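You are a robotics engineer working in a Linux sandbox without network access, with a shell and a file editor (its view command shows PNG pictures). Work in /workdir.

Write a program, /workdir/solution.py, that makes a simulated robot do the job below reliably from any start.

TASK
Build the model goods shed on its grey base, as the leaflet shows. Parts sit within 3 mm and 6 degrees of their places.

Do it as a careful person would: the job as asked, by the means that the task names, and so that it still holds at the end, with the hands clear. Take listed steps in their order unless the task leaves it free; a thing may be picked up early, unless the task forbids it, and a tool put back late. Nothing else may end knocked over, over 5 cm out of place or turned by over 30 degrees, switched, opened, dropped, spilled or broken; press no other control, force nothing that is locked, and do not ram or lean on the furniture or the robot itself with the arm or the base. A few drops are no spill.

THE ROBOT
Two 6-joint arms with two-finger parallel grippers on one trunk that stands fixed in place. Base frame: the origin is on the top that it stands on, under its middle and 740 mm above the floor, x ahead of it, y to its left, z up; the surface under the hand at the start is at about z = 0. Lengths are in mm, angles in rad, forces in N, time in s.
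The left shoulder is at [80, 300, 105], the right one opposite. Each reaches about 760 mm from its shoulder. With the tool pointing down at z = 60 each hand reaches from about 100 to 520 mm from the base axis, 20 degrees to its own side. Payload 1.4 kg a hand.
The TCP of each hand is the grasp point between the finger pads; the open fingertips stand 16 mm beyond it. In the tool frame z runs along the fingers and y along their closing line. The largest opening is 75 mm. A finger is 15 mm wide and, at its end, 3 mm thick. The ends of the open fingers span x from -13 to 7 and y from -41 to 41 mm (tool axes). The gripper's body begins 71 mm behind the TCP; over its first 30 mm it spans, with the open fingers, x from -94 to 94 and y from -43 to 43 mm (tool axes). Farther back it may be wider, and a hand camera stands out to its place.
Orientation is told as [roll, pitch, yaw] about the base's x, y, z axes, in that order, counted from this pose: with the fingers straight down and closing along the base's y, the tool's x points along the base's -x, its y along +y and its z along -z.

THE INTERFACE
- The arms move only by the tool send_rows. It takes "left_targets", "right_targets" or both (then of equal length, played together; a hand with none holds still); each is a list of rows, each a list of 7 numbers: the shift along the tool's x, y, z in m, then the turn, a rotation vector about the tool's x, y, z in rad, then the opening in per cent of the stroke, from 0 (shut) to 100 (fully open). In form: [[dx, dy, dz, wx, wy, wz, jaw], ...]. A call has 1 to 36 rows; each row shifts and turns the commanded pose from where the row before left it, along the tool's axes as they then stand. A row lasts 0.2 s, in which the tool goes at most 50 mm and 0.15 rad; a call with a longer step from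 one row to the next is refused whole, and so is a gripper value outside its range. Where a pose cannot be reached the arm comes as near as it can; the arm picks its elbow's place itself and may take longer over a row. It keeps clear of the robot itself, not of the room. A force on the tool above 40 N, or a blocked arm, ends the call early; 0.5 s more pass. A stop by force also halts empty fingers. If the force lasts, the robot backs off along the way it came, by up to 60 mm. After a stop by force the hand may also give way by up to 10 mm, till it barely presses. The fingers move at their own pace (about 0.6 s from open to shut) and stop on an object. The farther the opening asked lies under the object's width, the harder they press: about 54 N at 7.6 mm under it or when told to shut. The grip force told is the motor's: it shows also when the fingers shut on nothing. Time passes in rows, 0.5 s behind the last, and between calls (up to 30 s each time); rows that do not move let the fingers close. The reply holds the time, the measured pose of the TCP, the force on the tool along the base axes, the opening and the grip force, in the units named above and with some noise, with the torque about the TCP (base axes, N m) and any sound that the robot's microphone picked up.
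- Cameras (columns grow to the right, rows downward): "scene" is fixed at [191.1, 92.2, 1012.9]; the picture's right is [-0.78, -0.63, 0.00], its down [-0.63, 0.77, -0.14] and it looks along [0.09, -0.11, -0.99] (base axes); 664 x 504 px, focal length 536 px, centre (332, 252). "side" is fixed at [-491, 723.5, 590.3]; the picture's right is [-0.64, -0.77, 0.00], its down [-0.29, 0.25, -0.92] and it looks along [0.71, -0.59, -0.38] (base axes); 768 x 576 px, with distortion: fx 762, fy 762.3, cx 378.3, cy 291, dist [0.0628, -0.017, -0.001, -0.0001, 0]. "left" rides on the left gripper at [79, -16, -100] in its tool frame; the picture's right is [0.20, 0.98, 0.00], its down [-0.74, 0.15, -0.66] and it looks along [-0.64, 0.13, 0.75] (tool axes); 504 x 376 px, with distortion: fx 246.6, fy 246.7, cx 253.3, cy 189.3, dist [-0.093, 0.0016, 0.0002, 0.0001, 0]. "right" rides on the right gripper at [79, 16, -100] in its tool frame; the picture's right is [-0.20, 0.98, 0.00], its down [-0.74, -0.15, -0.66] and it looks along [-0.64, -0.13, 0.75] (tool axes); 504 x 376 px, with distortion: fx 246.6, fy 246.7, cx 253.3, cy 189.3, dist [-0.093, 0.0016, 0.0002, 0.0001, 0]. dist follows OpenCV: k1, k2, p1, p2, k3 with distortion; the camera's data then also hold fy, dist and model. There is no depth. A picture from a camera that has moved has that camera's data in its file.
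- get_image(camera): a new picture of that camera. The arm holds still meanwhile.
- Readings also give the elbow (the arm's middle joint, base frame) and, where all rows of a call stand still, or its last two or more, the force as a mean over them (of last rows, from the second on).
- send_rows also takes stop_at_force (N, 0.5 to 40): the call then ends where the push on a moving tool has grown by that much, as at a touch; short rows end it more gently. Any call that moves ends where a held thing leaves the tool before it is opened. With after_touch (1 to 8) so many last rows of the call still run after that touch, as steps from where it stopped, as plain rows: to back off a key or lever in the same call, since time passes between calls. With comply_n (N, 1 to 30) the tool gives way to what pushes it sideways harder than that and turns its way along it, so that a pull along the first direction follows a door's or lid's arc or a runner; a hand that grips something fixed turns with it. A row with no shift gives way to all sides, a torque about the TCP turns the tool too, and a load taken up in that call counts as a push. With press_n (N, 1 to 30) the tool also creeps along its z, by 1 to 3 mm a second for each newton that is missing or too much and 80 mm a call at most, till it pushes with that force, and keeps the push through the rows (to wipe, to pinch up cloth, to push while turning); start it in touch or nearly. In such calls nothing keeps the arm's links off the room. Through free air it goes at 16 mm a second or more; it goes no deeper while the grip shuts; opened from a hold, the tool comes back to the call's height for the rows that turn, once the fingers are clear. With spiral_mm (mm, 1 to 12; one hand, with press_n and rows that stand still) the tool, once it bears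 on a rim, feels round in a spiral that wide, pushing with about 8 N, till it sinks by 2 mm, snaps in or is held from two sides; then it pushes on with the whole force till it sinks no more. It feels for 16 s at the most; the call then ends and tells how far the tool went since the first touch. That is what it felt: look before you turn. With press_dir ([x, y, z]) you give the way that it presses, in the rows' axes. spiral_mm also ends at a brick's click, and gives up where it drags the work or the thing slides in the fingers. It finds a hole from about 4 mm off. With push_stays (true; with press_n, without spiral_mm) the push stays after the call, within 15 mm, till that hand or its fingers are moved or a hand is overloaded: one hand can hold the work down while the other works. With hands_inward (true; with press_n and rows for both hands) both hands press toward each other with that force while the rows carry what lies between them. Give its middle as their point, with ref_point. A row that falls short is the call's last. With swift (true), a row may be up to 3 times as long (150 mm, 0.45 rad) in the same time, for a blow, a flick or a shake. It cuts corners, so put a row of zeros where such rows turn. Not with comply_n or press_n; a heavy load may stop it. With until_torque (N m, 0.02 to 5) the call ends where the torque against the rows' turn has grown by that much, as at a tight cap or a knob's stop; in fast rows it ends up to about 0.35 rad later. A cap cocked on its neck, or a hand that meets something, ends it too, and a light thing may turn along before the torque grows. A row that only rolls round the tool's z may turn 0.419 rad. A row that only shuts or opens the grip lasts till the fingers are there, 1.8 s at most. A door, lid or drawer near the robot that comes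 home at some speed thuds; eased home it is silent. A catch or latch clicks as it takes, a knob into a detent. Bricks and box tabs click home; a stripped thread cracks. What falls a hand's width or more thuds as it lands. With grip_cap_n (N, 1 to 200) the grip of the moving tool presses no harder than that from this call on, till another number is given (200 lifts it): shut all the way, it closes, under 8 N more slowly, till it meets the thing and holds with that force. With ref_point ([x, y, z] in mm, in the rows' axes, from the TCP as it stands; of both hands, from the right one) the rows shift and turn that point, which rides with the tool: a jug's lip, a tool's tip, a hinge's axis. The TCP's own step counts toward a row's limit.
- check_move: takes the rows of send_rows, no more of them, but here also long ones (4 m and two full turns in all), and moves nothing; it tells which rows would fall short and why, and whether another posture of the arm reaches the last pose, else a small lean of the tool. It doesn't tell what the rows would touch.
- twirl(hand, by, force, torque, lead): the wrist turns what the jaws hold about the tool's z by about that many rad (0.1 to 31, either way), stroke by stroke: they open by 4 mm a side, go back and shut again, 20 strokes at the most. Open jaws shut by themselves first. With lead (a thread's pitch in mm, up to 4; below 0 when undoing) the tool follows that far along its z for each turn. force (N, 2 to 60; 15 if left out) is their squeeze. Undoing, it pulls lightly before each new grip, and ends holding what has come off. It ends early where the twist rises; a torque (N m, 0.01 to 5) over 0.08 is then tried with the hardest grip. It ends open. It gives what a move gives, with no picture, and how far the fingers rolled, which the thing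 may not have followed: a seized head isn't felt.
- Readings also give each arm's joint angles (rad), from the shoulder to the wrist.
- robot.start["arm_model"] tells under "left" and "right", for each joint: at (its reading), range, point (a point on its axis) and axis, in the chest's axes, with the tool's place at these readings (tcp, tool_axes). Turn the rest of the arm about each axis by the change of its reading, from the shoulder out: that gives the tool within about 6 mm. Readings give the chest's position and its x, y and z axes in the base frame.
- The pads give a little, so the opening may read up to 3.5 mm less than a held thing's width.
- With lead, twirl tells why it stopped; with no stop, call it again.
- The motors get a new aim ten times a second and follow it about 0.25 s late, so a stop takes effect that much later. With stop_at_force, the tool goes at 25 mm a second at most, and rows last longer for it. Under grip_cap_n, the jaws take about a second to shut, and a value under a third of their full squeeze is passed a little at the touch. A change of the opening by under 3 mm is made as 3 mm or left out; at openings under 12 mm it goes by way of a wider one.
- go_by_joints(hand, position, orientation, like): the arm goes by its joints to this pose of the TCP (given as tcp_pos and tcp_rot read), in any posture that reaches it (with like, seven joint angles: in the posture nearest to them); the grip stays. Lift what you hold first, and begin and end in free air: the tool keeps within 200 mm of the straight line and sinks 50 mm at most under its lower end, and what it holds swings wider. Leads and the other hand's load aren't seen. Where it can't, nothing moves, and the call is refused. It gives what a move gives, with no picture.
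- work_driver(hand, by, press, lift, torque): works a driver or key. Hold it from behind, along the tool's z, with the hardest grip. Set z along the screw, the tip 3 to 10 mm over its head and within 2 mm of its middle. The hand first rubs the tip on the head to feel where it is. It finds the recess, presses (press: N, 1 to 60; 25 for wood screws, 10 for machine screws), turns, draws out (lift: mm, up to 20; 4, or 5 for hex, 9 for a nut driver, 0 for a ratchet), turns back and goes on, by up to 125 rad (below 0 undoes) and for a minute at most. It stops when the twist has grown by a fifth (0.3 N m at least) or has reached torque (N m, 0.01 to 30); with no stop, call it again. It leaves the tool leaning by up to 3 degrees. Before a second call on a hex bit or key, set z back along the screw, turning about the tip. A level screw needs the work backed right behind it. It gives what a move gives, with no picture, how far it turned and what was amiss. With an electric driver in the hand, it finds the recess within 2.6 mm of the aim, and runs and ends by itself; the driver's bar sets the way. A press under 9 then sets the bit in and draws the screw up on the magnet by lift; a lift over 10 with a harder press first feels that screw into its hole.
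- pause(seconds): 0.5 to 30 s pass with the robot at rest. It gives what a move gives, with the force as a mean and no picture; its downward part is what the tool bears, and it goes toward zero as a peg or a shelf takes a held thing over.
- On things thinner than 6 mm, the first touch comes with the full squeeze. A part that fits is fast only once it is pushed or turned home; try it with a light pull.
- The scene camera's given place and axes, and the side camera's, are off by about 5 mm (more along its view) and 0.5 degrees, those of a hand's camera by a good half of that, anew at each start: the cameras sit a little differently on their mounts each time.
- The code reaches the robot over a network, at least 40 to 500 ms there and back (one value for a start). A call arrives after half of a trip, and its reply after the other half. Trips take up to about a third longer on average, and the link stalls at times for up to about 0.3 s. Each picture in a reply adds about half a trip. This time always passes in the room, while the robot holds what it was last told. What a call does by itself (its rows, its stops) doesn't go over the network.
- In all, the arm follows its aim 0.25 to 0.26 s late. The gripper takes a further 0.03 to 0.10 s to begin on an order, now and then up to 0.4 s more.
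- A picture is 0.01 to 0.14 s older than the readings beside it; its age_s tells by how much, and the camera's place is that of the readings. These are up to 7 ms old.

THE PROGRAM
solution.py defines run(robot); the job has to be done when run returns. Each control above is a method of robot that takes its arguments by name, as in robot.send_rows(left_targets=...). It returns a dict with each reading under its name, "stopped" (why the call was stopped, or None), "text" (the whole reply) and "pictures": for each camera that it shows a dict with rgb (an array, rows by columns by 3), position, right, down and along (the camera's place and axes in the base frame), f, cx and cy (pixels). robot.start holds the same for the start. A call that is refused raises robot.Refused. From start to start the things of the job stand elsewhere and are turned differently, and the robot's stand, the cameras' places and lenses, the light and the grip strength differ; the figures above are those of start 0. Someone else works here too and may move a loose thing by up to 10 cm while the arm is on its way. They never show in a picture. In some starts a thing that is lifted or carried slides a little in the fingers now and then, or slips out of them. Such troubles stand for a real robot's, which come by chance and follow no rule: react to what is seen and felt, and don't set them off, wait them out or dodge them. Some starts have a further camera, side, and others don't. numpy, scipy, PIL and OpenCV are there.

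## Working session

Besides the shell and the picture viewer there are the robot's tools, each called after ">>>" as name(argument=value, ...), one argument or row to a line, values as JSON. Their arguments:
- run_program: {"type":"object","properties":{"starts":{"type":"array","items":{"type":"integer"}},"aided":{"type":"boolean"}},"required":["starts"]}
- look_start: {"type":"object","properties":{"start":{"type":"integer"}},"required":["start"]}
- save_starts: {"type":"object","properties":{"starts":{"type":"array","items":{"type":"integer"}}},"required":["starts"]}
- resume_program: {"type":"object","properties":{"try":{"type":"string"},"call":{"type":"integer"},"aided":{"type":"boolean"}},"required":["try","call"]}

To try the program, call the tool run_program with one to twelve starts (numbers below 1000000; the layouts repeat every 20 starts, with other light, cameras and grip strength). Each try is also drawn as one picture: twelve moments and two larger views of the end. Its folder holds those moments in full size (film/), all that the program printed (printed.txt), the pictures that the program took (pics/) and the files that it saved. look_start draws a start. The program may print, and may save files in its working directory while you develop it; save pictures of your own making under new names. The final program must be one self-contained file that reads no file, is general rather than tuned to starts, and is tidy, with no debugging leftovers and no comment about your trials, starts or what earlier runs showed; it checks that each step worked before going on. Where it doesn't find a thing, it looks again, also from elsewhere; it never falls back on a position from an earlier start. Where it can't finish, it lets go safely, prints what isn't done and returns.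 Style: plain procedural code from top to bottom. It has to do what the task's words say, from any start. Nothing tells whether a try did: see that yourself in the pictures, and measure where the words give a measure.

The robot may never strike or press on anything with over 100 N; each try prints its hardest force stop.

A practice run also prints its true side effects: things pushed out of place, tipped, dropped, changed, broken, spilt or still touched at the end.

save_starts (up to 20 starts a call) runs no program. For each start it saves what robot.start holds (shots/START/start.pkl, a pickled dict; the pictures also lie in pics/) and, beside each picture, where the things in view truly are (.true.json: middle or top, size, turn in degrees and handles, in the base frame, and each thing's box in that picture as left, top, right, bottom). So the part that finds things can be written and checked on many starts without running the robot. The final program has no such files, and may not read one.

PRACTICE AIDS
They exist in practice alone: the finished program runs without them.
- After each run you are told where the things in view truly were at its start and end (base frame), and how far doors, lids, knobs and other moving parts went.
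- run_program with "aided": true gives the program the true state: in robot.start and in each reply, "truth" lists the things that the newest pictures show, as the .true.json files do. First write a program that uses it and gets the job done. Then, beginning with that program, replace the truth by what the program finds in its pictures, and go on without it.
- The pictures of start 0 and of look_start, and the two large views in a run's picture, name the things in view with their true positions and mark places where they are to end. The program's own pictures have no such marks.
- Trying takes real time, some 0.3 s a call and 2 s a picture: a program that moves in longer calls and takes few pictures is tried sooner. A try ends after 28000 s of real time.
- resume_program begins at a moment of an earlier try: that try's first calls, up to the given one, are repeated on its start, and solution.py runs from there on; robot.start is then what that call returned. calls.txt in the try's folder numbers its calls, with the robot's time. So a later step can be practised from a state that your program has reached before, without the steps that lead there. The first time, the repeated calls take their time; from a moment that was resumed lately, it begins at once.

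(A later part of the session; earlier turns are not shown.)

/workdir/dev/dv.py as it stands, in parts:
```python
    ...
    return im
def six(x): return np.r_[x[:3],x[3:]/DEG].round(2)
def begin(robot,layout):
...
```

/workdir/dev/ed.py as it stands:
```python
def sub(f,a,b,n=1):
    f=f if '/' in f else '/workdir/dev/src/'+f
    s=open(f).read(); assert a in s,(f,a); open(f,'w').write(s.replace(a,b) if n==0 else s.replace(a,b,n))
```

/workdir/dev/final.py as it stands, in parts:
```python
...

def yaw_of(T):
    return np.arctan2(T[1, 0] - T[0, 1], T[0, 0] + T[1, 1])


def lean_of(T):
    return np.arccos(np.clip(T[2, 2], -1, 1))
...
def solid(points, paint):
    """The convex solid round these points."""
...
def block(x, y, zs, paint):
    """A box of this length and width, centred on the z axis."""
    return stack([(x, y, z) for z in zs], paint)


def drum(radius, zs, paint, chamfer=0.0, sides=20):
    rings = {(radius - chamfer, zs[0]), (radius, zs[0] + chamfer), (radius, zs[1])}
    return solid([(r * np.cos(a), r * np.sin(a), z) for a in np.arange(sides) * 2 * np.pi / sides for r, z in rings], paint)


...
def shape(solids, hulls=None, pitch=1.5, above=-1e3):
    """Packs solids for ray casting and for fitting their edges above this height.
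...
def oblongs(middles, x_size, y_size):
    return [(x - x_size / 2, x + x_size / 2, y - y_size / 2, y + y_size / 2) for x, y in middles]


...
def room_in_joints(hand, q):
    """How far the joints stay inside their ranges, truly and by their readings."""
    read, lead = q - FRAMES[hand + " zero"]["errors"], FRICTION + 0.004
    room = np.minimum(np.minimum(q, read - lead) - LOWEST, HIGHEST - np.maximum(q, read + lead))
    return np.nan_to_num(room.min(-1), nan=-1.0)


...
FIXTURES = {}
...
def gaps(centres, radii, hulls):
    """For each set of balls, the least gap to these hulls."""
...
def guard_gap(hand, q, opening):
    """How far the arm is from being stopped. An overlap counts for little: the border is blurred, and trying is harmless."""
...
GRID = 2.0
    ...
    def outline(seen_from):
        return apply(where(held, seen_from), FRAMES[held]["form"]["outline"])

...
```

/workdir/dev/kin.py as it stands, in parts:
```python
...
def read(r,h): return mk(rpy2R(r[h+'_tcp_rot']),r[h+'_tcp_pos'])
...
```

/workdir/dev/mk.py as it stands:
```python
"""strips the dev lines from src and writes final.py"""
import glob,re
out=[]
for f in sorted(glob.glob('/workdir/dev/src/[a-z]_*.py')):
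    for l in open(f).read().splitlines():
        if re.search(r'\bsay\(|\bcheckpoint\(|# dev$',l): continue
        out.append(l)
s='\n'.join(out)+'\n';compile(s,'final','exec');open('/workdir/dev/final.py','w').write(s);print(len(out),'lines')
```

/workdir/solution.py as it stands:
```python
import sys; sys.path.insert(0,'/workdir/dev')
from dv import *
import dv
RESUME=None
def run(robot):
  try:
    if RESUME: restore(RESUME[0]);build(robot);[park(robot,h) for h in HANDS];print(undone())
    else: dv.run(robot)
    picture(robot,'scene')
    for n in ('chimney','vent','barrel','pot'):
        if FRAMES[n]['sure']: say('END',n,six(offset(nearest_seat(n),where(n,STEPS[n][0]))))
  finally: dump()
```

```bash
cd /workdir/dev; cat > e66.py <<'E'
from ed import sub
sub('a_math.py','''def yaw_of(T):
    return np.arctan2(T[1, 0] - T[0, 1], T[0, 0] + T[1, 1])


''','')
E
PYTHONPATH=. python e66.py; grep -n 'yaw_of' src/*.py | cut -c1-120; sed -i 's/^def six(x):/def yaw_of(T): return np.arctan2(T[1,0]-T[0,1],T[0,0]+T[1,1])\ndef six(x):/' dv.py; python mk.py; awk 'length>140{print FILENAME": "FNR": "$0}' final.py; grep -n -A16 'def set_aim' final.py
```

```text
2217 lines
final.py: 281:                for part in pierced((x - dx, x + dx), (-dy, dy), (34, 52.1), oblongs([(x, 0)], 2 * dx - 6.7, 2 * dy - 6.7), 43.2, "lead", "lead")]
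final.py: 305:     "window": panel(faint(block(26.3, 5.8, (25.2, 51.5), "cream")), faint(block(22.6, 5.9, (26.5, 49), "glass")), block(29, 9.7, (22.7, 25.2), "cream")),
final.py: 675:         fine, coarse = [cv2.GaussianBlur(tone(rgb) * inside[..., None], (0, 0), blur) / (cv2.GaussianBlur(inside, (0, 0), blur)[..., None] + 1e-6)
final.py: 1013:     return np.minimum(np.minimum(own, guard_gap(hand, q, max(openings))), gaps(centres[..., beyond_shoulder, :], radii[beyond_shoulder], hulls))
final.py: 1089:                          solid([(x - back, y, z) for x in (-30, 30) for y in (-30, 30) for back, z in ((0, 90), (190, 640))], "lead")["planes"]]
final.py: 1158:     shown = (height < outline[:, 2].max()) * np.outer(rows == rows.clip(0, len(compared[1]) - 1), columns == columns.clip(0, compared[1].shape[1] - 1))
final.py: 1188:         free = score > 0 and (T[:2, 3] > area[0]).all() and (T[:2, 3] < area[1]).all() and gaps(apply(T, [frame["form"]["outline"].mean(0)]), 0, taken) > 0
final.py: 1259:     chance = (gaps(points[..., None, :], 0, FIXTURES["trunk"] + FIXTURES["columns"]) > 20) / (1 + (length(points[..., :2] - last[:2]) / 250) ** 2)
final.py: 1304:     heat = np.array([cv2.GaussianBlur(level.reshape(ground.shape[:2]), (0, 0), size / 12 / GRID).ravel() for level in np.maximum(heat, 1e-3)])
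final.py: 1646:     return [moved_hull(part["planes"], where("mat") @ at(y=side * (max(gap, side * aside + 30) + 400))) for gap, part in parts for side in (-1, 1)]
final.py: 1687:     "door": [((x, 0, z), ON_Y, width, depths) for x in (-8, 0, 8) for z, width, depths in ((45, 11.4, (0, 8)), (55, 5.5, (9,)))] + PANEL_EDGES,
final.py: 1871:             fits = np.interp(room, (-3, 2, 12), (0, 0.6, 1)) * np.clip(room_in_joints(hand, q).min(1) / 0.08, 0, 1) * np.exp(-4 * tools[:, 2, 0] ** 2)
847:def set_aim(robot, hand):
848-    """Makes the pose that the arm reads its commanded pose, from which the next rows count."""
849-    arm = ARMS[hand]
850-    arm["aim"] = np.clip(arm["read"], LOWEST + 0.01, HIGHEST - 0.01)
851-    T = foot_of(hand) @ links(arm["aim"])[3] @ DOWN
852-    try:
853-        take_readings(robot.go_by_joints(hand=hand, position=T[:3, 3].tolist(),
854-                                         orientation=Rotation.from_matrix(T[:3, :3]).as_euler("xyz").tolist()))
855-    except robot.Refused:
856-        pass
857-
858-
859-def send_aims(robot, hand, aims, rest, **options):
860-    """Plays these joint aims as rows. False if the robot ended that early."""
861-    arm, rows = ARMS[hand], []
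862-    jaw = float(np.clip(arm["jaw"] / STROKE, 0, 1) * 100)
863-    for aim in aims:
```

```bash
cd /workdir/dev; for r in 1008,1013 1086,1090 1152,1161 1182,1192 1255,1262 1300,1306 1684,1689 1866,1874; do sed -n ${r}p final.py; echo ...; done
```

```text
    centres, radii = arm_balls(hand, q, balls)
    body = slice(len(balls) - len(BODY_BALLS), len(balls))
    upper_arm = centres[..., None, len(balls):len(balls) + 4, :]
    own = (length(centres[..., body, None, :] - upper_arm).min(-1) - 45 - radii[body]).min(-1)
    beyond_shoulder = np.arange(len(radii)) != len(balls)
    return np.minimum(np.minimum(own, guard_gap(hand, q, max(openings))), gaps(centres[..., beyond_shoulder, :], radii[beyond_shoulder], hulls))
...
    """The table, the arms' columns and the trunk with its pole, which leans backward."""
    FIXTURES["table"] = [np.array([[0, 0, 1.0, -0.5]])]
    FIXTURES["trunk"] = [drum(52, (0, 110), "lead", sides=10)["planes"],
                         solid([(x - back, y, z) for x in (-30, 30) for y in (-30, 30) for back, z in ((0, 90), (190, 640))], "lead")["planes"]]
    FIXTURES["columns"] = [moved_hull(part["planes"], at(FOOT[0], FOOT[1] * side)) for side in HANDS.values()
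...
    grid = pixel_grid(low, high, stride)
    _, owner, colour, _ = cast(C, rays(view, grid.reshape(-1, 2)), names)
    inside = (owner >= 0).reshape(grid.shape[:2]).astype(np.float32)
    rim = cv2.dilate(inside, np.ones((11, 11))) - cv2.dilate(inside, np.ones((5, 5)))
    rows, columns = [np.arange(low[k] - reach, high[k] + reach) for k in (1, 0)]
    tones, miss, height = [image[np.ix_(rows.clip(0, len(image) - 1), columns.clip(0, image.shape[1] - 1))] for image in compared]
    shown = (height < outline[:, 2].max()) * np.outer(rows == rows.clip(0, len(compared[1]) - 1), columns == columns.clip(0, compared[1].shape[1] - 1))
    score = -(name != "leaflet") * 0.7 * cv2.matchTemplate(miss * shown, rim, cv2.TM_CCORR) / rim.sum()
    _, firsts, shade = np.unique(colour @ (1, 512, 512 ** 2) * (owner >= 0), return_index=True, return_inverse=True)
    for k in range(1, len(firsts)):
...
    cells = cells[(seen[:, 2] > 0.5 * length(seen)) & (np.abs(project(view, seen) / view["size"] - 0.5) < 0.56).all(1)]

    def attempt(T, reach):
        frame["T"] = T
        score, shift = slide(view, name, compared, gain, stride, int(reach / pixel / stride) + 1)
        T = at(*shift) @ T
        free = score > 0 and (T[:2, 3] > area[0]).all() and (T[:2, 3] < area[1]).all() and gaps(apply(T, [frame["form"]["outline"].mean(0)]), 0, taken) > 0
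        return score if free else -1.0, T

    step = 30 * DEG * min(1.0, (size.min() / size.max()) ** 0.5 * 1.2)
    yaws = np.linspace(-span, span, 2 * int(2 * span / step) + 3)[1::2]
...

def likelihood(points, above, last, searched):
    """From 0 to 1: a thing is likeliest to be near where it was last, clear of the robot,
    where the view from above has changed, and not where it was sought in vain."""
    chance = (gaps(points[..., None, :], 0, FIXTURES["trunk"] + FIXTURES["columns"]) > 20) / (1 + (length(points[..., :2] - last[:2]) / 250) ** 2)
    chance *= 0.25 + 0.75 * above["changed"][squares_of(above, points)]
    for place in searched:
        chance *= 1 - 0.3 * np.exp(-(length(points[..., :2] - place[:2]) / 30) ** 2)
...
        return poses[order], scores.max(1)[order]

    spots = ground.reshape(-1, 3) + np.outer((0.05, 0.17, 0.3, 0.42), (0, 0, size))[:, None]
    heat = sum(support_for(view, spots, np.unique(skin[:, 6]).astype(int)[:, None, None], "broad").max(0) for view in clues)
    heat = np.array([cv2.GaussianBlur(level.reshape(ground.shape[:2]), (0, 0), size / 12 / GRID).ravel() for level in np.maximum(heat, 1e-3)])
    heat = (heat * likelihood(spots, clues[0], last, searched)).ravel() ** 4
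    spots = RANDOM.choice(spots.reshape(-1, 3), 10000, p=heat / heat.sum())
...
HOLDS = {
    "post": [((0, 0, 57), ON_Y, 16, (0, 9, 12)), ((0, 0, 45), ON_Y, 16, (9, 12))],
    "plain": PANEL_HOLDS, "window": PANEL_HOLDS, "gable": GABLE_HOLDS, "partition": GABLE_HOLDS,
    "door": [((x, 0, z), ON_Y, width, depths) for x in (-8, 0, 8) for z, width, depths in ((45, 11.4, (0, 8)), (55, 5.5, (9,)))] + PANEL_EDGES,
    "beam": [((x, 0, 7.5), way, width, (9.5, 11.5, 13.5)) for x in (-68, -42, -32, -24, -17, 17, 24, 32, 42, 68)
             for way, width in ((ON_Y, 10), (turn("x", 90 * DEG), 15))],
...
        stations = pose(np.tile(np.eye(3), (4, 1, 1)), [(0, 0, 30), (0, 0, 0), shift / 2, shift])
        gain = far and access(name, stations[3] @ T) * np.interp(free[way, far], (-5, 15), (0.6, 1)) * (1 - far / 60)
        for hand in HANDS if gain > max(map(first, plans)) else ():
            q = joints_at(hand, stations @ tools[:, None])
            room = clearance(hand, np.nan_to_num(q), [0], obstacles(hand, [name])[1:]).min(1)
            fits = np.interp(room, (-3, 2, 12), (0, 0.6, 1)) * np.clip(room_in_joints(hand, q).min(1) / 0.08, 0, 1) * np.exp(-4 * tools[:, 2, 0] ** 2)
            plans.append((gain * fits.max(), (hand, tools[fits.argmax()], shift)))
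    return max(plans, key=first)[1]

...
```

```bash
cd /workdir/dev; cat > e67.py <<'E'
import glob
def sub(old,new):
    hits=[f for f in glob.glob('src/*.py') if old in open(f).read()]
    assert len(hits)==1 and open(hits[0]).read().count(old)==1,(old,hits)
    s=open(hits[0]).read();open(hits[0],'w').write(s.replace(old,new))
sub('''oblongs([(x, 0)], 2 * dx - 6.7, 2 * dy - 6.7), 43.2, "lead", "lead")]''','''oblongs([(x, 0)], 2 * dx - 6.7, 2 * dy - 6.7),
                                   43.2, "lead", "lead")]''')
sub('''"glass")), block(29, 9.7''','''"glass")),
                    block(29, 9.7''')
sub('''(0, 0), blur) / (cv2.GaussianBlur(inside, (0, 0), blur)[..., None] + 1e-6)
                        for blur in (0.8, 5.0)]''','''(0, 0), blur)
                        / (cv2.GaussianBlur(inside, (0, 0), blur)[..., None] + 1e-6) for blur in (0.8, 5.0)]''')
sub('''    return np.minimum(np.minimum(own, guard_gap(hand, q, max(openings))), gaps(centres[..., beyond_shoulder, :], radii[beyond_shoulder], hulls))
''','''    others = gaps(centres[..., beyond_shoulder, :], radii[beyond_shoulder], hulls)
    return np.minimum(np.minimum(own, guard_gap(hand, q, max(openings))), others)
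''')
sub('''    FIXTURES["trunk"] = [drum(52, (0, 110), "lead", sides=10)["planes"],
                         solid([(x - back, y, z) for x in (-30, 30) for y in (-30, 30) for back, z in ((0, 90), (190, 640))], "lead")["planes"]]
''','''    pole = solid([(x - back, y, z) for x in (-30, 30) for y in (-30, 30) for back, z in ((0, 90), (190, 640))], "lead")
    FIXTURES["trunk"] = [drum(52, (0, 110), "lead", sides=10)["planes"], pole["planes"]]
''')
sub('''    shown = (height < outline[:, 2].max()) * np.outer(rows == rows.clip(0, len(compared[1]) - 1), columns == columns.clip(0, compared[1].shape[1] - 1))
''','''    in_picture = np.outer(rows == rows.clip(0, len(compared[1]) - 1), columns == columns.clip(0, compared[1].shape[1] - 1))
    shown = (height < outline[:, 2].max()) * in_picture
''')
sub('''        free = score > 0 and (T[:2, 3] > area[0]).all() and (T[:2, 3] < area[1]).all() and gaps(''','''        in_area = (T[:2, 3] > area[0]).all() and (T[:2, 3] < area[1]).all()
        free = score > 0 and in_area and gaps(''')
sub('''    chance = (gaps(points[..., None, :], 0, FIXTURES["trunk"] + FIXTURES["columns"]) > 20) / (1 +''','''    clear = gaps(points[..., None, :], 0, FIXTURES["trunk"] + FIXTURES["columns"]) > 20
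    chance = clear / (1 +''')
sub('''size / 12 / GRID).ravel() for level in np.maximum(heat, 1e-3)])''','''size / 12 / GRID).ravel()
                     for level in np.maximum(heat, 1e-3)])''')
sub('''+ 400))) for gap, part in parts for side in (-1, 1)]''','''+ 400)))
            for gap, part in parts for side in (-1, 1)]''')
sub('''for x in (-8, 0, 8) for z, width, depths in ((45, 11.4''','''for x in (-8, 0, 8)
             for z, width, depths in ((45, 11.4''')
sub('''np.clip(room_in_joints(hand, q).min(1) / 0.08, 0, 1) * np.exp(-4 * tools[:, 2, 0] ** 2)
''','''np.clip(room_in_joints(hand, q).min(1) / 0.08, 0, 1)
            fits *= np.exp(-4 * tools[:, 2, 0] ** 2)
''')
E
python e67.py; python mk.py; python lint.py; grep -n -e 'in_picture' -e 'in_area' -e '\bothers\b' -e '\bclear\b =' -e '\bpole\b' final.py | cut -c1-110; cp final.py final_063.py; cp -r src src_063; cp final.py ../solution.py
```

```text
2227 lines
unused top: ['run']
set_aim unused {None}
longest 140 over140 0
56 def nudge(six):
58     return pose(rotation(six[3:]), six[:3])
341 # poses are: each frame has six rows in it, and so has each set of an arm's joint errors.
['        print("Not done: the kit is not to be seen.")', '        print("Cannot go on:", trouble)', '    print("Not done: " + ", ".join(undone()) if undone() else "The shed is built.")']
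1015:    others = gaps(centres[..., beyond_shoulder, :], radii[beyond_shoulder], hulls)
1016:    return np.minimum(np.minimum(own, guard_gap(hand, q, max(openings))), others)
1089:    """The table, the arms' columns and the trunk with its pole, which leans backward."""
1091:    pole = solid([(x - back, y, z) for x in (-30, 30) for y in (-30, 30) for back, z in ((0, 90), (190, 6
1092:    FIXTURES["trunk"] = [drum(52, (0, 110), "lead", sides=10)["planes"], pole["planes"]]
1161:    in_picture = np.outer(rows == rows.clip(0, len(compared[1]) - 1), columns == columns.clip(0, compared
1162:    shown = (height < outline[:, 2].max()) * in_picture
1181:    others = [other for other in things() if other not in family(name)]
1182:    compared, gain = compare(view, others, stride)
1183:    taken = hulls_of(set(others) - {"mat"}) + FIXTURES["trunk"] + FIXTURES["columns"]
1192:        in_area = (T[:2, 3] > area[0]).all() and (T[:2, 3] < area[1]).all()
1193:        free = score > 0 and in_area and gaps(apply(T, [frame["form"]["outline"].mean(0)]), 0, taken) > 0
1264:    clear = gaps(points[..., None, :], 0, FIXTURES["trunk"] + FIXTURES["columns"]) > 20
1334:    others = hulls_of(set(scenery()) - {"mat", *family(name)})
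1335:    if height < 15 and gaps(flat + (*middle[:2], level - flat[:, 2].min()), 0, others) > -2:
1569:    the best of those if it shows well in two of the pictures and has this lead over the others. Upright 
1591:    best, *others = sorted([max(best, results[0], key=first), *results[1:]], key=first, reverse=True)
1592:    if others and best[0] < others[0][0] + lead:
1752:        clear = np.interp(room_in_joints(hand, q).min(-1), (0.01, 0.02, 0.05, 0.1), (0, 0.45, 0.7, 1))
```

>>> run_program(
  starts=[8000,8001,8002,8003,8004,8005,8006,8007,8008,8009,8010,8011],
)

```text
start 8000: the program ran to its end; ended at 1559 s after 675 calls; force stops 0; side effects: none; picture: runs/063_start8000/film.png
truly, at the start (base frame, mm): goods shed base middle [387.0, -42.0, 10.0], turned 100.0 degrees; grooved timber post middle [260.0, -227.0, 41.0], turned -90.0 degrees; grooved timber post middle [260.0, -275.0, 41.0], turned -90.0 degrees; grooved timber post middle [260.0, -323.0, 41.0], turned -90.0 degrees; grooved timber post middle [310.0, -227.0, 41.0], turned -90.0 degrees; grooved timber post middle [310.0, -275.0, 41.0], turned -90.0 degrees; grooved timber post middle [310.0, -323.0, 41.0], turned -90.0 degrees; door panel middle [261.0, 127.0, 35.0], turned -90.0 degrees; window panel middle [307.0, 127.0, 35.0], turned -90.0 degrees; window panel middle [353.0, 127.0, 35.0], turned -90.0 degrees; plain brick panel middle [399.0, 127.0, 35.0], turned -90.0 degrees; plastered partition middle [261.0, 217.0, 50.0], turned -90.0 degrees; brick gable middle [330.0, 217.0, 50.0], turned -90.0 degrees; brick gable middle [400.0, 217.0, 50.0], turned -90.0 degrees; ridge beam middle [136.0, 150.0, 8.0], turned 77.0 degrees; slate roof middle [436.0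, -303.0, 26.0], turned -77.0 degrees
truly, at the end (base frame, mm): goods shed base middle [387.0, -42.0, 10.0], turned 100.0 degrees; grooved timber post middle [349.0, -59.0, 42.0], turned -170.0 degrees; grooved timber post middle [416.0, 22.0, 42.0], turned -80.0 degrees; grooved timber post middle [337.0, 8.0, 42.0], turned 100.0 degrees; grooved timber post middle [440.0, -112.0, 42.0], turned -170.0 degrees; grooved timber post middle [361.0, -126.0, 42.0], turned -170.0 degrees; grooved timber post middle [428.0, -45.0, 42.0], turned -78.0 degrees; window panel middle [343.0, -26.0, 49.0], turned -80.0 degrees; window panel middle [421.0, -11.0, 49.0], turned -79.0 degrees; plain brick panel middle [355.0, -93.0, 49.0], turned -80.0 degrees; plastered partition middle [388.0, -52.0, 64.0], turned -170.0 degrees; brick gable middle [400.0, -119.0, 64.0], turned -170.0 degrees; brick gable middle [376.0, 15.0, 64.0], turned 10.0 degrees; ridge beam middle [388.0, -53.0, 106.0], turned 100.0 degrees; slate roof middle [388.0, -52.0, 101.0], turned 100.0 degrees; brick chimney middle [379.0, -4.0, 139.0], turned -80.0 degrees
The shed is built.

start 8001: the program ran to its end; ended at 1483 s after 647 calls; force stops 0; side effects: none; picture: runs/063_start8001/film.png
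truly, at the start (base frame, mm): goods shed base middle [290.0, -27.0, 10.0], turned -3.0 degrees; grooved timber post middle [260.0, -227.0, 41.0], turned -90.0 degrees; grooved timber post middle [260.0, -275.0, 41.0], turned -90.0 degrees; grooved timber post middle [260.0, -323.0, 41.0], turned -90.0 degrees; grooved timber post middle [310.0, -227.0, 41.0], turned -90.0 degrees; grooved timber post middle [310.0, -275.0, 41.0], turned -90.0 degrees; grooved timber post middle [310.0, -323.0, 41.0], turned -90.0 degrees; door panel middle [261.0, 127.0, 35.0], turned -90.0 degrees; window panel middle [307.0, 127.0, 35.0], turned -90.0 degrees; window panel middle [353.0, 127.0, 35.0], turned -90.0 degrees; plain brick panel middle [399.0, 127.0, 35.0], turned -90.0 degrees; plastered partition middle [261.0, 217.0, 50.0], turned -90.0 degrees; brick gable middle [330.0, 217.0, 50.0], turned -90.0 degrees; brick gable middle [400.0, 217.0, 50.0], turned -90.0 degrees; ridge beam middle [523.0, 240.0, 8.0], turned 131.0 degrees; slate roof middle [439.0, -291.0, 26.0], turned 92.0 degrees
truly, at the end (base frame, mm): goods shed base middle [290.0, -28.0, 10.0], turned -3.0 degrees; grooved timber post middle [282.0, 13.0, 42.0], turned -3.0 degrees; grooved timber post middle [346.0, -70.0, 42.0], turned -3.0 degrees; grooved timber post middle [350.0, 10.0, 42.0], turned -93.0 degrees; grooved timber post middle [210.0, -64.0, 42.0], turned -3.0 degrees; grooved timber post middle [214.0, 16.0, 42.0], turned 87.0 degrees; grooved timber post middle [278.0, -67.0, 42.0], turned 87.0 degrees; door panel middle [243.0, -66.0, 49.0], turned 178.0 degrees; window panel middle [316.0, 12.0, 49.0], turned -3.0 degrees; window panel middle [311.0, -69.0, 49.0], turned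 -3.0 degrees; plain brick panel middle [247.0, 15.0, 49.0], turned -3.0 degrees; plastered partition middle [280.0, -27.0, 64.0], turned 87.0 degrees; brick gable middle [212.0, -23.0, 64.0], turned 87.0 degrees; brick gable middle [348.0, -30.0, 64.0], turned -93.0 degrees; ridge beam middle [280.0, -27.0, 106.0], turned 177.0 degrees; slate roof middle [280.0, -27.0, 101.0], turned -3.0 degrees
The shed is built.

start 8002: the program ran to its end; ended at 2015 s after 814 calls; force stops 0; side effects: none; picture: runs/063_start8002/film.png
truly, at the start (base frame, mm): goods shed base middle [338.0, -79.0, 10.0], turned -169.0 degrees; grooved timber post middle [210.0, -227.0, 41.0], turned -90.0 degrees; grooved timber post middle [210.0, -275.0, 41.0], turned -90.0 degrees; grooved timber post middle [210.0, -323.0, 41.0], turned -90.0 degrees; grooved timber post middle [260.0, -227.0, 41.0], turned -90.0 degrees; grooved timber post middle [260.0, -275.0, 41.0], turned -90.0 degrees; grooved timber post middle [260.0, -323.0, 41.0], turned -90.0 degrees; door panel middle [211.0, 127.0, 35.0], turned -90.0 degrees; window panel middle [257.0, 127.0, 35.0], turned -90.0 degrees; window panel middle [303.0, 127.0, 35.0], turned -90.0 degrees; plain brick panel middle [349.0, 127.0, 35.0], turned -90.0 degrees; plastered partition middle [211.0, 217.0, 50.0], turned -90.0 degrees; brick gable middle [280.0, 217.0, 50.0], turned -90.0 degrees; brick gable middle [350.0, 217.0, 50.0], turned -90.0 degrees; ridge beam middle [405.0, 216.0, 8.0], turned 98.0 degrees; slate roof middle [398.0, -280.0, 26.0], turned 102.0 degrees
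truly, at the end (base frame, mm): goods shed base middle [338.0, -79.0, 10.0], turned -169.0 degrees; grooved timber post middle [355.0, -117.0, 42.0], turned -169.0 degrees; grooved timber post middle [273.0, -50.0, 42.0], turned -79.0 degrees; grooved timber post middle [288.0, -129.0, 42.0], turned -169.0 degrees; grooved timber post middle [407.0, -25.0, 42.0], turned 101.0 degrees; grooved timber post middle [422.0, -104.0, 42.0], turned 101.0 degrees; grooved timber post middle [340.0, -38.0, 42.0], turned 11.0 degrees; door panel middle [374.0, -31.0, 49.0], turned -169.0 degrees; window panel middle [321.0, -123.0, 49.0], turned -169.0 degrees; window panel middle [307.0, -44.0, 49.0], turned -169.0 degrees; plain brick panel middle [389.0, -110.0, 49.0], turned -169.0 degrees; plastered partition middle [348.0, -77.0, 64.0], turned -79.0 degrees; brick gable middle [415.0, -65.0, 64.0], turned -79.0 degrees; brick gable middle [281.0, -90.0, 64.0], turned -79.0 degrees; ridge beam middle [348.0, -77.0, 106.0], turned 11.0 degrees; slate roof middle [348.0, -77.0, 101.0], turned -169.0 degrees
The shed is built.

start 8003: the program ran to its end; ended at 1602 s after 645 calls; force stops 0; side effects: none; picture: runs/063_start8003/film.png
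truly, at the start (base frame, mm): goods shed base middle [248.0, -43.0, 10.0], turned -112.0 degrees; grooved timber post middle [260.0, -227.0, 41.0], turned -90.0 degrees; grooved timber post middle [260.0, -275.0, 41.0], turned -90.0 degrees; grooved timber post middle [260.0, -323.0, 41.0], turned -90.0 degrees; grooved timber post middle [310.0, -227.0, 41.0], turned -90.0 degrees; grooved timber post middle [310.0, -275.0, 41.0], turned -90.0 degrees; grooved timber post middle [310.0, -323.0, 41.0], turned -90.0 degrees; door panel middle [261.0, 127.0, 35.0], turned -90.0 degrees; window panel middle [307.0, 127.0, 35.0], turned -90.0 degrees; window panel middle [353.0, 127.0, 35.0], turned -90.0 degrees; plain brick panel middle [399.0, 127.0, 35.0], turned -90.0 degrees; plastered partition middle [261.0, 217.0, 50.0], turned -90.0 degrees; brick gable middle [330.0, 217.0, 50.0], turned -90.0 degrees; brick gable middle [400.0, 217.0, 50.0], turned -90.0 degrees; ridge beam middle [566.0, 231.0, 8.0], turned -169.0 degrees; slate roof middle [411.0, -306.0, 26.0], turned -104.0 degrees
truly, at the end (base frame, mm): goods shed base middle [248.0, -43.0, 10.0], turned -112.0 degrees; grooved timber post middle [289.0, -48.0, 42.0], turned 68.0 degrees; grooved timber post middle [189.0, -81.0, 42.0], turned 68.0 degrees; grooved timber post middle [264.0, -111.0, 42.0], turned 68.0 degrees; grooved timber post middle [239.0, 45.0, 42.0], turned 68.0 degrees; grooved timber post middle [314.0, 15.0, 42.0], turned -22.0 degrees; grooved timber post middle [214.0, -18.0, 42.0], turned -22.0 degrees; door panel middle [227.0, 14.0, 49.0], turned -112.0 degrees; window panel middle [276.0, -79.0, 49.0], turned -111.0 degrees; window panel middle [201.0, -50.0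, 49.0], turned -112.0 degrees; plain brick panel middle [301.0, -16.0, 49.0], turned -112.0 degrees; plastered partition middle [251.0, -33.0, 64.0], turned -22.0 degrees; brick gable middle [276.0, 31.0, 64.0], turned 158.0 degrees; brick gable middle [226.0, -96.0, 64.0], turned -22.0 degrees; ridge beam middle [251.0, -33.0, 106.0], turned 68.0 degrees; slate roof middle [251.0, -32.0, 101.0], turned -112.0 degrees
The shed is built.

start 8004: the program ran to its end; ended at 1750 s after 672 calls; force stops 0; side effects: none; picture: runs/063_start8004/film.png
truly, at the start (base frame, mm): goods shed base middle [319.0, -47.0, 10.0], turned -105.0 degrees; grooved timber post middle [260.0, -227.0, 41.0], turned -90.0 degrees; grooved timber post middle [260.0, -275.0, 41.0], turned -90.0 degrees; grooved timber post middle [260.0, -323.0, 41.0], turned -90.0 degrees; grooved timber post middle [310.0, -227.0, 41.0], turned -90.0 degrees; grooved timber post middle [310.0, -275.0, 41.0], turned -90.0 degrees; grooved timber post middle [310.0, -323.0, 41.0], turned -90.0 degrees; door panel middle [261.0, 127.0, 35.0], turned -90.0 degrees; window panel middle [307.0, 127.0, 35.0], turned -90.0 degrees; window panel middle [353.0, 127.0, 35.0], turned -90.0 degrees; plain brick panel middle [399.0, 127.0, 35.0], turned -90.0 degrees; plastered partition middle [261.0, 217.0, 50.0], turned -90.0 degrees; brick gable middle [330.0, 217.0, 50.0], turned -90.0 degrees; brick gable middle [400.0, 217.0, 50.0], turned -90.0 degrees; ridge beam middle [503.0, 195.0, 8.0], turned -61.0 degrees; slate roof middle [435.0, -278.0, 26.0], turned -95.0 degrees
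truly, at the end (base frame, mm): goods shed base middle [320.0, -47.0, 10.0], turned -105.0 degrees; grooved timber post middle [361.0, -47.0, 42.0], turned -15.0 degrees; grooved timber post middle [266.0, -93.0, 42.0], turned -104.0 degrees; grooved timber post middle [344.0, -113.0, 42.0], turned -15.0 degrees; grooved timber post middle [300.0, 39.0, 42.0], turned -105.0 degrees; grooved timber post middle [283.0, -27.0, 42.0], turned -15.0 degrees; door panel middle [292.0, 7.0, 49.0], turned -105.0 degrees; window panel middle [352.0, -79.0, 49.0], turned -105.0 degrees; window panel middle [275.0, -59.0, 49.0], turned -104.0 degrees; plain brick panel middle [370.0, -14.0, 49.0], turned -105.0 degrees; plastered partition middle [322.0, -37.0, 64.0], turned -15.0 degrees; brick gable middle [339.0, 29.0, 64.0], turned -15.0 degrees; brick gable middle [305.0, -103.0, 64.0], turned -15.0 degrees; ridge beam middle [322.0, -36.0, 106.0], turned -104.0 degrees; slate roof middle [322.0, -36.0, 101.0], turned -104.0 degrees; brick chimney middle [310.0, -84.0, 139.0], turned -14.0 degrees
The shed is built.

start 8005: the program ran to its end; ended at 1576 s after 666 calls; force stops 0; side effects: none; picture: runs/063_start8005/film.png
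truly, at the start (base frame, mm): goods shed base middle [322.0, -41.0, 10.0], turned -160.0 degrees; grooved timber post middle [260.0, -227.0, 41.0], turned -90.0 degrees; grooved timber post middle [260.0, -275.0, 41.0], turned -90.0 degrees; grooved timber post middle [260.0, -323.0, 41.0], turned -90.0 degrees; grooved timber post middle [310.0, -227.0, 41.0], turned -90.0 degrees; grooved timber post middle [310.0, -275.0, 41.0], turned -90.0 degrees; grooved timber post middle [310.0, -323.0, 41.0], turned -90.0 degrees; door panel middle [261.0, 127.0, 35.0], turned -90.0 degrees; window panel middle [307.0, 127.0, 35.0], turned -90.0 degrees; window panel middle [353.0, 127.0, 35.0], turned -90.0 degrees; plain brick panel middle [399.0, 127.0, 35.0], turned -90.0 degrees; plastered partition middle [261.0, 217.0, 50.0], turned -90.0 degrees; brick gable middle [330.0, 217.0, 50.0], turned -90.0 degrees; brick gable middle [400.0, 217.0, 50.0], turned -90.0 degrees; ridge beam middle [547.0, 249.0, 8.0], turned 23.0 degrees; slate roof middle [431.0, -304.0, 26.0], turned -90.0 degrees
truly, at the end (base frame, mm): goods shed base middle [322.0, -41.0, 10.0], turned -160.0 degrees; grooved timber post middle [345.0, -75.0, 42.0], turned 20.0 degrees; grooved timber post middle [253.0, -24.0, 42.0], turned -70.0 degrees; grooved timber post middle [281.0, -98.0, 42.0], turned 20.0 degrees; grooved timber post middle [382.0, 23.0, 42.0], turned -159.0 degrees; grooved timber post middle [409.0, -52.0, 42.0], turned 20.0 degrees; grooved timber post middle [317.0, 0.0, 42.0], turned -70.0 degrees; door panel middle [350.0, 11.0, 49.0], turned -160.0 degrees; window panel middle [313.0, -87.0, 49.0], turned -160.0 degrees; window panel middle [286.0, -11.0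, 49.0], turned -160.0 degrees; plain brick panel middle [377.0, -63.0, 49.0], turned 20.0 degrees; plastered partition middle [331.0, -38.0, 64.0], turned -70.0 degrees; brick gable middle [395.0, -14.0, 64.0], turned -70.0 degrees; brick gable middle [267.0, -61.0, 64.0], turned 110.0 degrees; ridge beam middle [331.0, -38.0, 106.0], turned 20.0 degrees; slate roof middle [331.0, -38.0, 101.0], turned -160.0 degrees
The shed is built.

start 8006: the program ran to its end; ended at 1695 s after 687 calls; force stops 0; side effects: none; picture: runs/063_start8006/film.png
truly, at the start (base frame, mm): goods shed base middle [337.0, -46.0, 10.0], turned -89.0 degrees; grooved timber post middle [260.0, -227.0, 41.0], turned -90.0 degrees; grooved timber post middle [260.0, -275.0, 41.0], turned -90.0 degrees; grooved timber post middle [260.0, -323.0, 41.0], turned -90.0 degrees; grooved timber post middle [310.0, -227.0, 41.0], turned -90.0 degrees; grooved timber post middle [310.0, -275.0, 41.0], turned -90.0 degrees; grooved timber post middle [310.0, -323.0, 41.0], turned -90.0 degrees; door panel middle [261.0, 127.0, 35.0], turned -90.0 degrees; window panel middle [307.0, 127.0, 35.0], turned -90.0 degrees; window panel middle [353.0, 127.0, 35.0], turned -90.0 degrees; plain brick panel middle [399.0, 127.0, 35.0], turned -90.0 degrees; plastered partition middle [261.0, 217.0, 50.0], turned -90.0 degrees; brick gable middle [330.0, 217.0, 50.0], turned -90.0 degrees; brick gable middle [400.0, 217.0, 50.0], turned -90.0 degrees; ridge beam middle [583.0, 191.0, 8.0], turned -175.0 degrees; slate roof middle [430.0, -265.0, 26.0], turned -90.0 degrees
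truly, at the end (base frame, mm): goods shed base middle [337.0, -46.0, 10.0], turned -89.0 degrees; grooved timber post middle [376.0, -36.0, 42.0], turned -90.0 degrees; grooved timber post middle [297.0, -105.0, 42.0], turned -89.0 degrees; grooved timber post middle [377.0, -104.0, 42.0], turned 91.0 degrees; grooved timber post middle [296.0, 32.0, 42.0], turned -89.0 degrees; grooved timber post middle [376.0, 32.0, 42.0], turned -90.0 degrees; grooved timber post middle [296.0, -36.0, 42.0], turned -179.0 degrees; door panel middle [296.0, -2.0, 49.0], turned -89.0 degrees; window panel middle [376.0, -69.0, 49.0], turned -90.0 degrees; window panel middle [297.0, -70.0, 49.0], turned -89.0 degrees; plain brick panel middle [376.0, -1.0, 49.0], turned -90.0 degrees; plastered partition middle [336.0, -36.0, 64.0], turned 0.0 degrees; brick gable middle [335.0, 32.0, 64.0], turned -180.0 degrees; brick gable middle [337.0, -104.0, 64.0], turned 1.0 degrees; ridge beam middle [336.0, -36.0, 106.0], turned 91.0 degrees; slate roof middle [336.0, -36.0, 101.0], turned -89.0 degrees
The shed is built.

start 8007: the program ran to its end; ended at 1842 s after 724 calls; force stops 0; side effects: none; picture: runs/063_start8007/film.png
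truly, at the start (base frame, mm): goods shed base middle [259.0, 3.0, 10.0], turned -76.0 degrees; grooved timber post middle [260.0, -177.0, 41.0], turned -90.0 degrees; grooved timber post middle [260.0, -225.0, 41.0], turned -90.0 degrees; grooved timber post middle [260.0, -273.0, 41.0], turned -90.0 degrees; grooved timber post middle [310.0, -177.0, 41.0], turned -90.0 degrees; grooved timber post middle [310.0, -225.0, 41.0], turned -90.0 degrees; grooved timber post middle [310.0, -273.0, 41.0], turned -90.0 degrees; door panel middle [261.0, 177.0, 35.0], turned -90.0 degrees; window panel middle [307.0, 177.0, 35.0], turned -90.0 degrees; window panel middle [353.0, 177.0, 35.0], turned -90.0 degrees; plain brick panel middle [399.0, 177.0, 35.0], turned -90.0 degrees; plastered partition middle [261.0, 267.0, 50.0], turned -90.0 degrees; brick gable middle [330.0, 267.0, 50.0], turned -90.0 degrees; brick gable middle [400.0, 267.0, 50.0], turned -90.0 degrees; ridge beam middle [476.0, 180.0, 8.0], turned 97.0 degrees; slate roof middle [423.0, -244.0, 26.0], turned -90.0 degrees
truly, at the end (base frame, mm): goods shed base middle [259.0, 3.0, 10.0], turned -76.0 degrees; grooved timber post middle [296.0, 23.0, 42.0], turned -76.0 degrees; grooved timber post middle [235.0, -63.0, 42.0], turned 15.0 degrees; grooved timber post middle [312.0, -43.0, 42.0], turned 14.0 degrees; grooved timber post middle [201.0, 69.0, 42.0], turned 14.0 degrees; grooved timber post middle [279.0, 89.0, 42.0], turned -166.0 degrees; grooved timber post middle [218.0, 3.0, 42.0], turned 104.0 degrees; door panel middle [210.0, 37.0, 49.0], turned -76.0 degrees; window panel middle [304.0, -11.0, 49.0], turned -76.0 degrees; window panel middle [226.0, -29.0, 49.0], turned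 -76.0 degrees; plain brick panel middle [287.0, 56.0, 49.0], turned -76.0 degrees; plastered partition middle [257.0, 13.0, 64.0], turned -166.0 degrees; brick gable middle [241.0, 79.0, 64.0], turned -166.0 degrees; brick gable middle [274.0, -53.0, 64.0], turned 14.0 degrees; ridge beam middle [258.0, 13.0, 106.0], turned -76.0 degrees; slate roof middle [258.0, 13.0, 101.0], turned -76.0 degrees
The shed is built.

start 8008: the program ran to its end; ended at 1806 s after 732 calls; force stops 0; side effects: none; picture: runs/063_start8008/film.png
truly, at the start (base frame, mm): goods shed base middle [319.0, -52.0, 10.0], turned -84.0 degrees; grooved timber post middle [260.0, -227.0, 41.0], turned -90.0 degrees; grooved timber post middle [260.0, -275.0, 41.0], turned -90.0 degrees; grooved timber post middle [260.0, -323.0, 41.0], turned -90.0 degrees; grooved timber post middle [310.0, -227.0, 41.0], turned -90.0 degrees; grooved timber post middle [310.0, -275.0, 41.0], turned -90.0 degrees; grooved timber post middle [310.0, -323.0, 41.0], turned -90.0 degrees; door panel middle [261.0, 127.0, 35.0], turned -90.0 degrees; window panel middle [307.0, 127.0, 35.0], turned -90.0 degrees; window panel middle [353.0, 127.0, 35.0], turned -90.0 degrees; plain brick panel middle [399.0, 127.0, 35.0], turned -90.0 degrees; plastered partition middle [261.0, 217.0, 50.0], turned -90.0 degrees; brick gable middle [330.0, 217.0, 50.0], turned -90.0 degrees; brick gable middle [400.0, 217.0, 50.0], turned -90.0 degrees; ridge beam middle [464.0, 218.0, 8.0], turned -87.0 degrees; slate roof middle [431.0, -299.0, 26.0], turned -85.0 degrees
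truly, at the end (base frame, mm): goods shed base middle [319.0, -52.0, 10.0], turned -83.0 degrees; grooved timber post middle [358.0, -37.0, 42.0], turned -84.0 degrees; grooved timber post middle [286.0, -114.0, 42.0], turned 6.0 degrees; grooved timber post middle [366.0, -105.0, 42.0], turned -173.0 degrees; grooved timber post middle [270.0, 21.0, 42.0], turned 7.0 degrees; grooved timber post middle [350.0, 30.0, 42.0], turned 96.0 degrees; grooved timber post middle [278.0, -46.0, 42.0], turned -173.0 degrees; door panel middle [274.0, -12.0, 49.0], turned -83.0 degrees; window panel middle [361.0, -70.0, 49.0], turned -83.0 degrees; window panel middle [282.0, -79.0, 49.0], turned -83.0 degrees; plain brick panel middle [354.0, -3.0, 49.0], turned -84.0 degrees; plastered partition middle [319.0, -42.0, 64.0], turned 6.0 degrees; brick gable middle [310.0, 26.0, 64.0], turned 6.0 degrees; brick gable middle [327.0, -110.0, 64.0], turned 7.0 degrees; ridge beam middle [318.0, -41.0, 106.0], turned 97.0 degrees; slate roof middle [318.0, -41.0, 101.0], turned -83.0 degrees
The shed is built.

start 8009: the program ran to its end; ended at 1593 s after 692 calls; force stops 0; side effects: none; picture: runs/063_start8009/film.png
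truly, at the start (base frame, mm): goods shed base middle [298.0, -68.0, 10.0], turned -90.0 degrees; grooved timber post middle [260.0, -227.0, 41.0], turned -90.0 degrees; grooved timber post middle [260.0, -275.0, 41.0], turned -90.0 degrees; grooved timber post middle [260.0, -323.0, 41.0], turned -90.0 degrees; grooved timber post middle [310.0, -227.0, 41.0], turned -90.0 degrees; grooved timber post middle [310.0, -275.0, 41.0], turned -90.0 degrees; grooved timber post middle [310.0, -323.0, 41.0], turned -90.0 degrees; door panel middle [261.0, 127.0, 35.0], turned -90.0 degrees; window panel middle [307.0, 127.0, 35.0], turned -90.0 degrees; window panel middle [353.0, 127.0, 35.0], turned -90.0 degrees; plain brick panel middle [399.0, 127.0, 35.0], turned -90.0 degrees; plastered partition middle [261.0, 217.0, 50.0], turned -90.0 degrees; brick gable middle [330.0, 217.0, 50.0], turned -90.0 degrees; brick gable middle [400.0, 217.0, 50.0], turned -90.0 degrees; ridge beam middle [518.0, 237.0, 8.0], turned 52.0 degrees; slate roof middle [423.0, -294.0, 26.0], turned -93.0 degrees
truly, at the end (base frame, mm): goods shed base middle [298.0, -68.0, 10.0], turned -90.0 degrees; grooved timber post middle [337.0, -58.0, 42.0], turned -90.0 degrees; grooved timber post middle [258.0, -127.0, 42.0], turned 1.0 degrees; grooved timber post middle [338.0, -126.0, 42.0], turned 0.0 degrees; grooved timber post middle [257.0, 10.0, 42.0], turned 0.0 degrees; grooved timber post middle [337.0, 10.0, 42.0], turned -90.0 degrees; grooved timber post middle [257.0, -58.0, 42.0], turned -90.0 degrees; door panel middle [257.0, -24.0, 49.0], turned -90.0 degrees; window panel middle [337.0, -92.0, 49.0], turned -89.0 degrees; window panel middle [258.0, -93.0, 49.0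], turned -90.0 degrees; plain brick panel middle [337.0, -24.0, 49.0], turned -90.0 degrees; plastered partition middle [298.0, -58.0, 64.0], turned 0.0 degrees; brick gable middle [298.0, 10.0, 64.0], turned 0.0 degrees; brick gable middle [298.0, -127.0, 64.0], turned 0.0 degrees; ridge beam middle [297.0, -57.0, 106.0], turned -90.0 degrees; slate roof middle [298.0, -59.0, 101.0], turned -90.0 degrees
The shed is built.

start 8010: the program ran to its end; ended at 1658 s after 707 calls; force stops 0; side effects: none; picture: runs/063_start8010/film.png
truly, at the start (base frame, mm): goods shed base middle [264.0, -71.0, 10.0], turned -100.0 degrees; grooved timber post middle [160.0, -227.0, 41.0], turned -90.0 degrees; grooved timber post middle [160.0, -275.0, 41.0], turned -90.0 degrees; grooved timber post middle [160.0, -323.0, 41.0], turned -90.0 degrees; grooved timber post middle [210.0, -227.0, 41.0], turned -90.0 degrees; grooved timber post middle [210.0, -275.0, 41.0], turned -90.0 degrees; grooved timber post middle [210.0, -323.0, 41.0], turned -90.0 degrees; door panel middle [161.0, 127.0, 35.0], turned -90.0 degrees; window panel middle [207.0, 127.0, 35.0], turned -90.0 degrees; window panel middle [253.0, 127.0, 35.0], turned -90.0 degrees; plain brick panel middle [299.0, 127.0, 35.0], turned -90.0 degrees; plastered partition middle [161.0, 217.0, 50.0], turned -90.0 degrees; brick gable middle [230.0, 217.0, 50.0], turned -90.0 degrees; brick gable middle [300.0, 217.0, 50.0], turned -90.0 degrees; ridge beam middle [355.0, 227.0, 8.0], turned -63.0 degrees; slate roof middle [339.0, -324.0, 26.0], turned -13.0 degrees
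truly, at the end (base frame, mm): goods shed base middle [265.0, -71.0, 10.0], turned -100.0 degrees; grooved timber post middle [306.0, -69.0, 42.0], turned -11.0 degrees; grooved timber post middle [215.0, -121.0, 42.0], turned -10.0 degrees; grooved timber post middle [294.0, -135.0, 42.0], turned 80.0 degrees; grooved timber post middle [239.0, 13.0, 42.0], turned 80.0 degrees; grooved timber post middle [318.0, -1.0, 42.0], turned -100.0 degrees; grooved timber post middle [227.0, -54.0, 42.0], turned 170.0 degrees; door panel middle [233.0, -20.0, 49.0], turned -100.0 degrees; window panel middle [300.0, -102.0, 49.0], turned -100.0 degrees; window panel middle [220.0, -88.0, 49.0], turned -100.0 degrees; plain brick panel middle [312.0, -34.0, 49.0], turned -101.0 degrees; plastered partition middle [267.0, -61.0, 64.0], turned -10.0 degrees; brick gable middle [278.0, 6.0, 64.0], turned -10.0 degrees; brick gable middle [255.0, -128.0, 64.0], turned 170.0 degrees; ridge beam middle [267.0, -61.0, 106.0], turned -100.0 degrees; slate roof middle [267.0, -61.0, 101.0], turned -100.0 degrees
The shed is built.

start 8011: the program ran to its end; ended at 1768 s after 666 calls; force stops 0; side effects: none; picture: runs/063_start8011/film.png
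truly, at the start (base frame, mm): goods shed base middle [263.0, -55.0, 10.0], turned 112.0 degrees; grooved timber post middle [260.0, -227.0, 41.0], turned -90.0 degrees; grooved timber post middle [260.0, -275.0, 41.0], turned -90.0 degrees; grooved timber post middle [260.0, -323.0, 41.0], turned -90.0 degrees; grooved timber post middle [310.0, -227.0, 41.0], turned -90.0 degrees; grooved timber post middle [310.0, -275.0, 41.0], turned -90.0 degrees; grooved timber post middle [310.0, -323.0, 41.0], turned -90.0 degrees; door panel middle [261.0, 127.0, 35.0], turned -90.0 degrees; window panel middle [307.0, 127.0, 35.0], turned -90.0 degrees; window panel middle [353.0, 127.0, 35.0], turned -90.0 degrees; plain brick panel middle [399.0, 127.0, 35.0], turned -90.0 degrees; plastered partition middle [261.0, 217.0, 50.0], turned -90.0 degrees; brick gable middle [330.0, 217.0, 50.0], turned -90.0 degrees; brick gable middle [400.0, 217.0, 50.0], turned -90.0 degrees; ridge beam middle [455.0, 3.0, 8.0], turned 85.0 degrees; slate roof middle [410.0, -278.0, 26.0], turned -96.0 degrees
truly, at the end (base frame, mm): goods shed base middle [263.0, -55.0, 10.0], turned 112.0 degrees; grooved timber post middle [229.0, -79.0, 42.0], turned -68.0 degrees; grooved timber post middle [278.0, 14.0, 42.0], turned 22.0 degrees; grooved timber post middle [204.0, -16.0, 42.0], turned 112.0 degrees; grooved timber post middle [329.0, -113.0, 42.0], turned -158.0 degrees; grooved timber post middle [254.0, -142.0, 42.0], turned -68.0 degrees; grooved timber post middle [304.0, -49.0, 42.0], turned 112.0 degrees; door panel middle [316.0, -82.0, 49.0], turned -68.0 degrees; window panel middle [216.0, -47.0, 49.0], turned -68.0 degrees; window panel middle [291.0, -18.0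, 49.0], turned -68.0 degrees; plain brick panel middle [242.0, -111.0, 49.0], turned -68.0 degrees; plastered partition middle [266.0, -64.0, 64.0], turned -159.0 degrees; brick gable middle [291.0, -128.0, 64.0], turned -159.0 degrees; brick gable middle [241.0, -1.0, 64.0], turned 22.0 degrees; ridge beam middle [266.0, -64.0, 106.0], turned 112.0 degrees; slate roof middle [266.0, -64.0, 101.0], turned 111.0 degrees
The shed is built.
```

```bash
cd /workdir; cmp solution.py dev/final_063.py && echo "solution.py is the final file"; ls runs | tail -3; ls runs/063_start8000 runs/063_start8000/film; head -5 runs/063_start8000/calls.txt | cut -c1-200; for d in runs/063_*; do echo "$d $(grep -c -i -e 'left the tool' -e thud -e stopped $d/calls.txt) $(cat $d/printed.txt | tail -1)"; done
```

```text
solution.py is the final file
063_start8009
063_start8010
063_start8011
runs/063_start8000:
calls.txt
film
film.png
pics
printed.txt
solution.py

runs/063_start8000/film:
00_0s.png
01_72s.png
02_132s.png
03_203s.png
04_281s.png
05_396s.png
06_495s.png
07_681s.png
08_932s.png
09_1155s.png
10_1349s.png
11_1559s.png
1 0.9 s go_by_joints
2 1.8 s go_by_joints
3 2.7 s go_by_joints
4 10.6 s send_rows
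5 11.6 s send_rows
runs/063_start8000 0 The shed is built.
runs/063_start8001 0 The shed is built.
runs/063_start8002 0 The shed is built.
runs/063_start8003 0 The shed is built.
runs/063_start8004 0 The shed is built.
runs/063_start8005 0 The shed is built.
runs/063_start8006 0 The shed is built.
runs/063_start8007 0 The shed is built.
runs/063_start8008 0 The shed is built.
runs/063_start8009 0 The shed is built.
runs/063_start8010 0 The shed is built.
runs/063_start8011 0 The shed is built.
```

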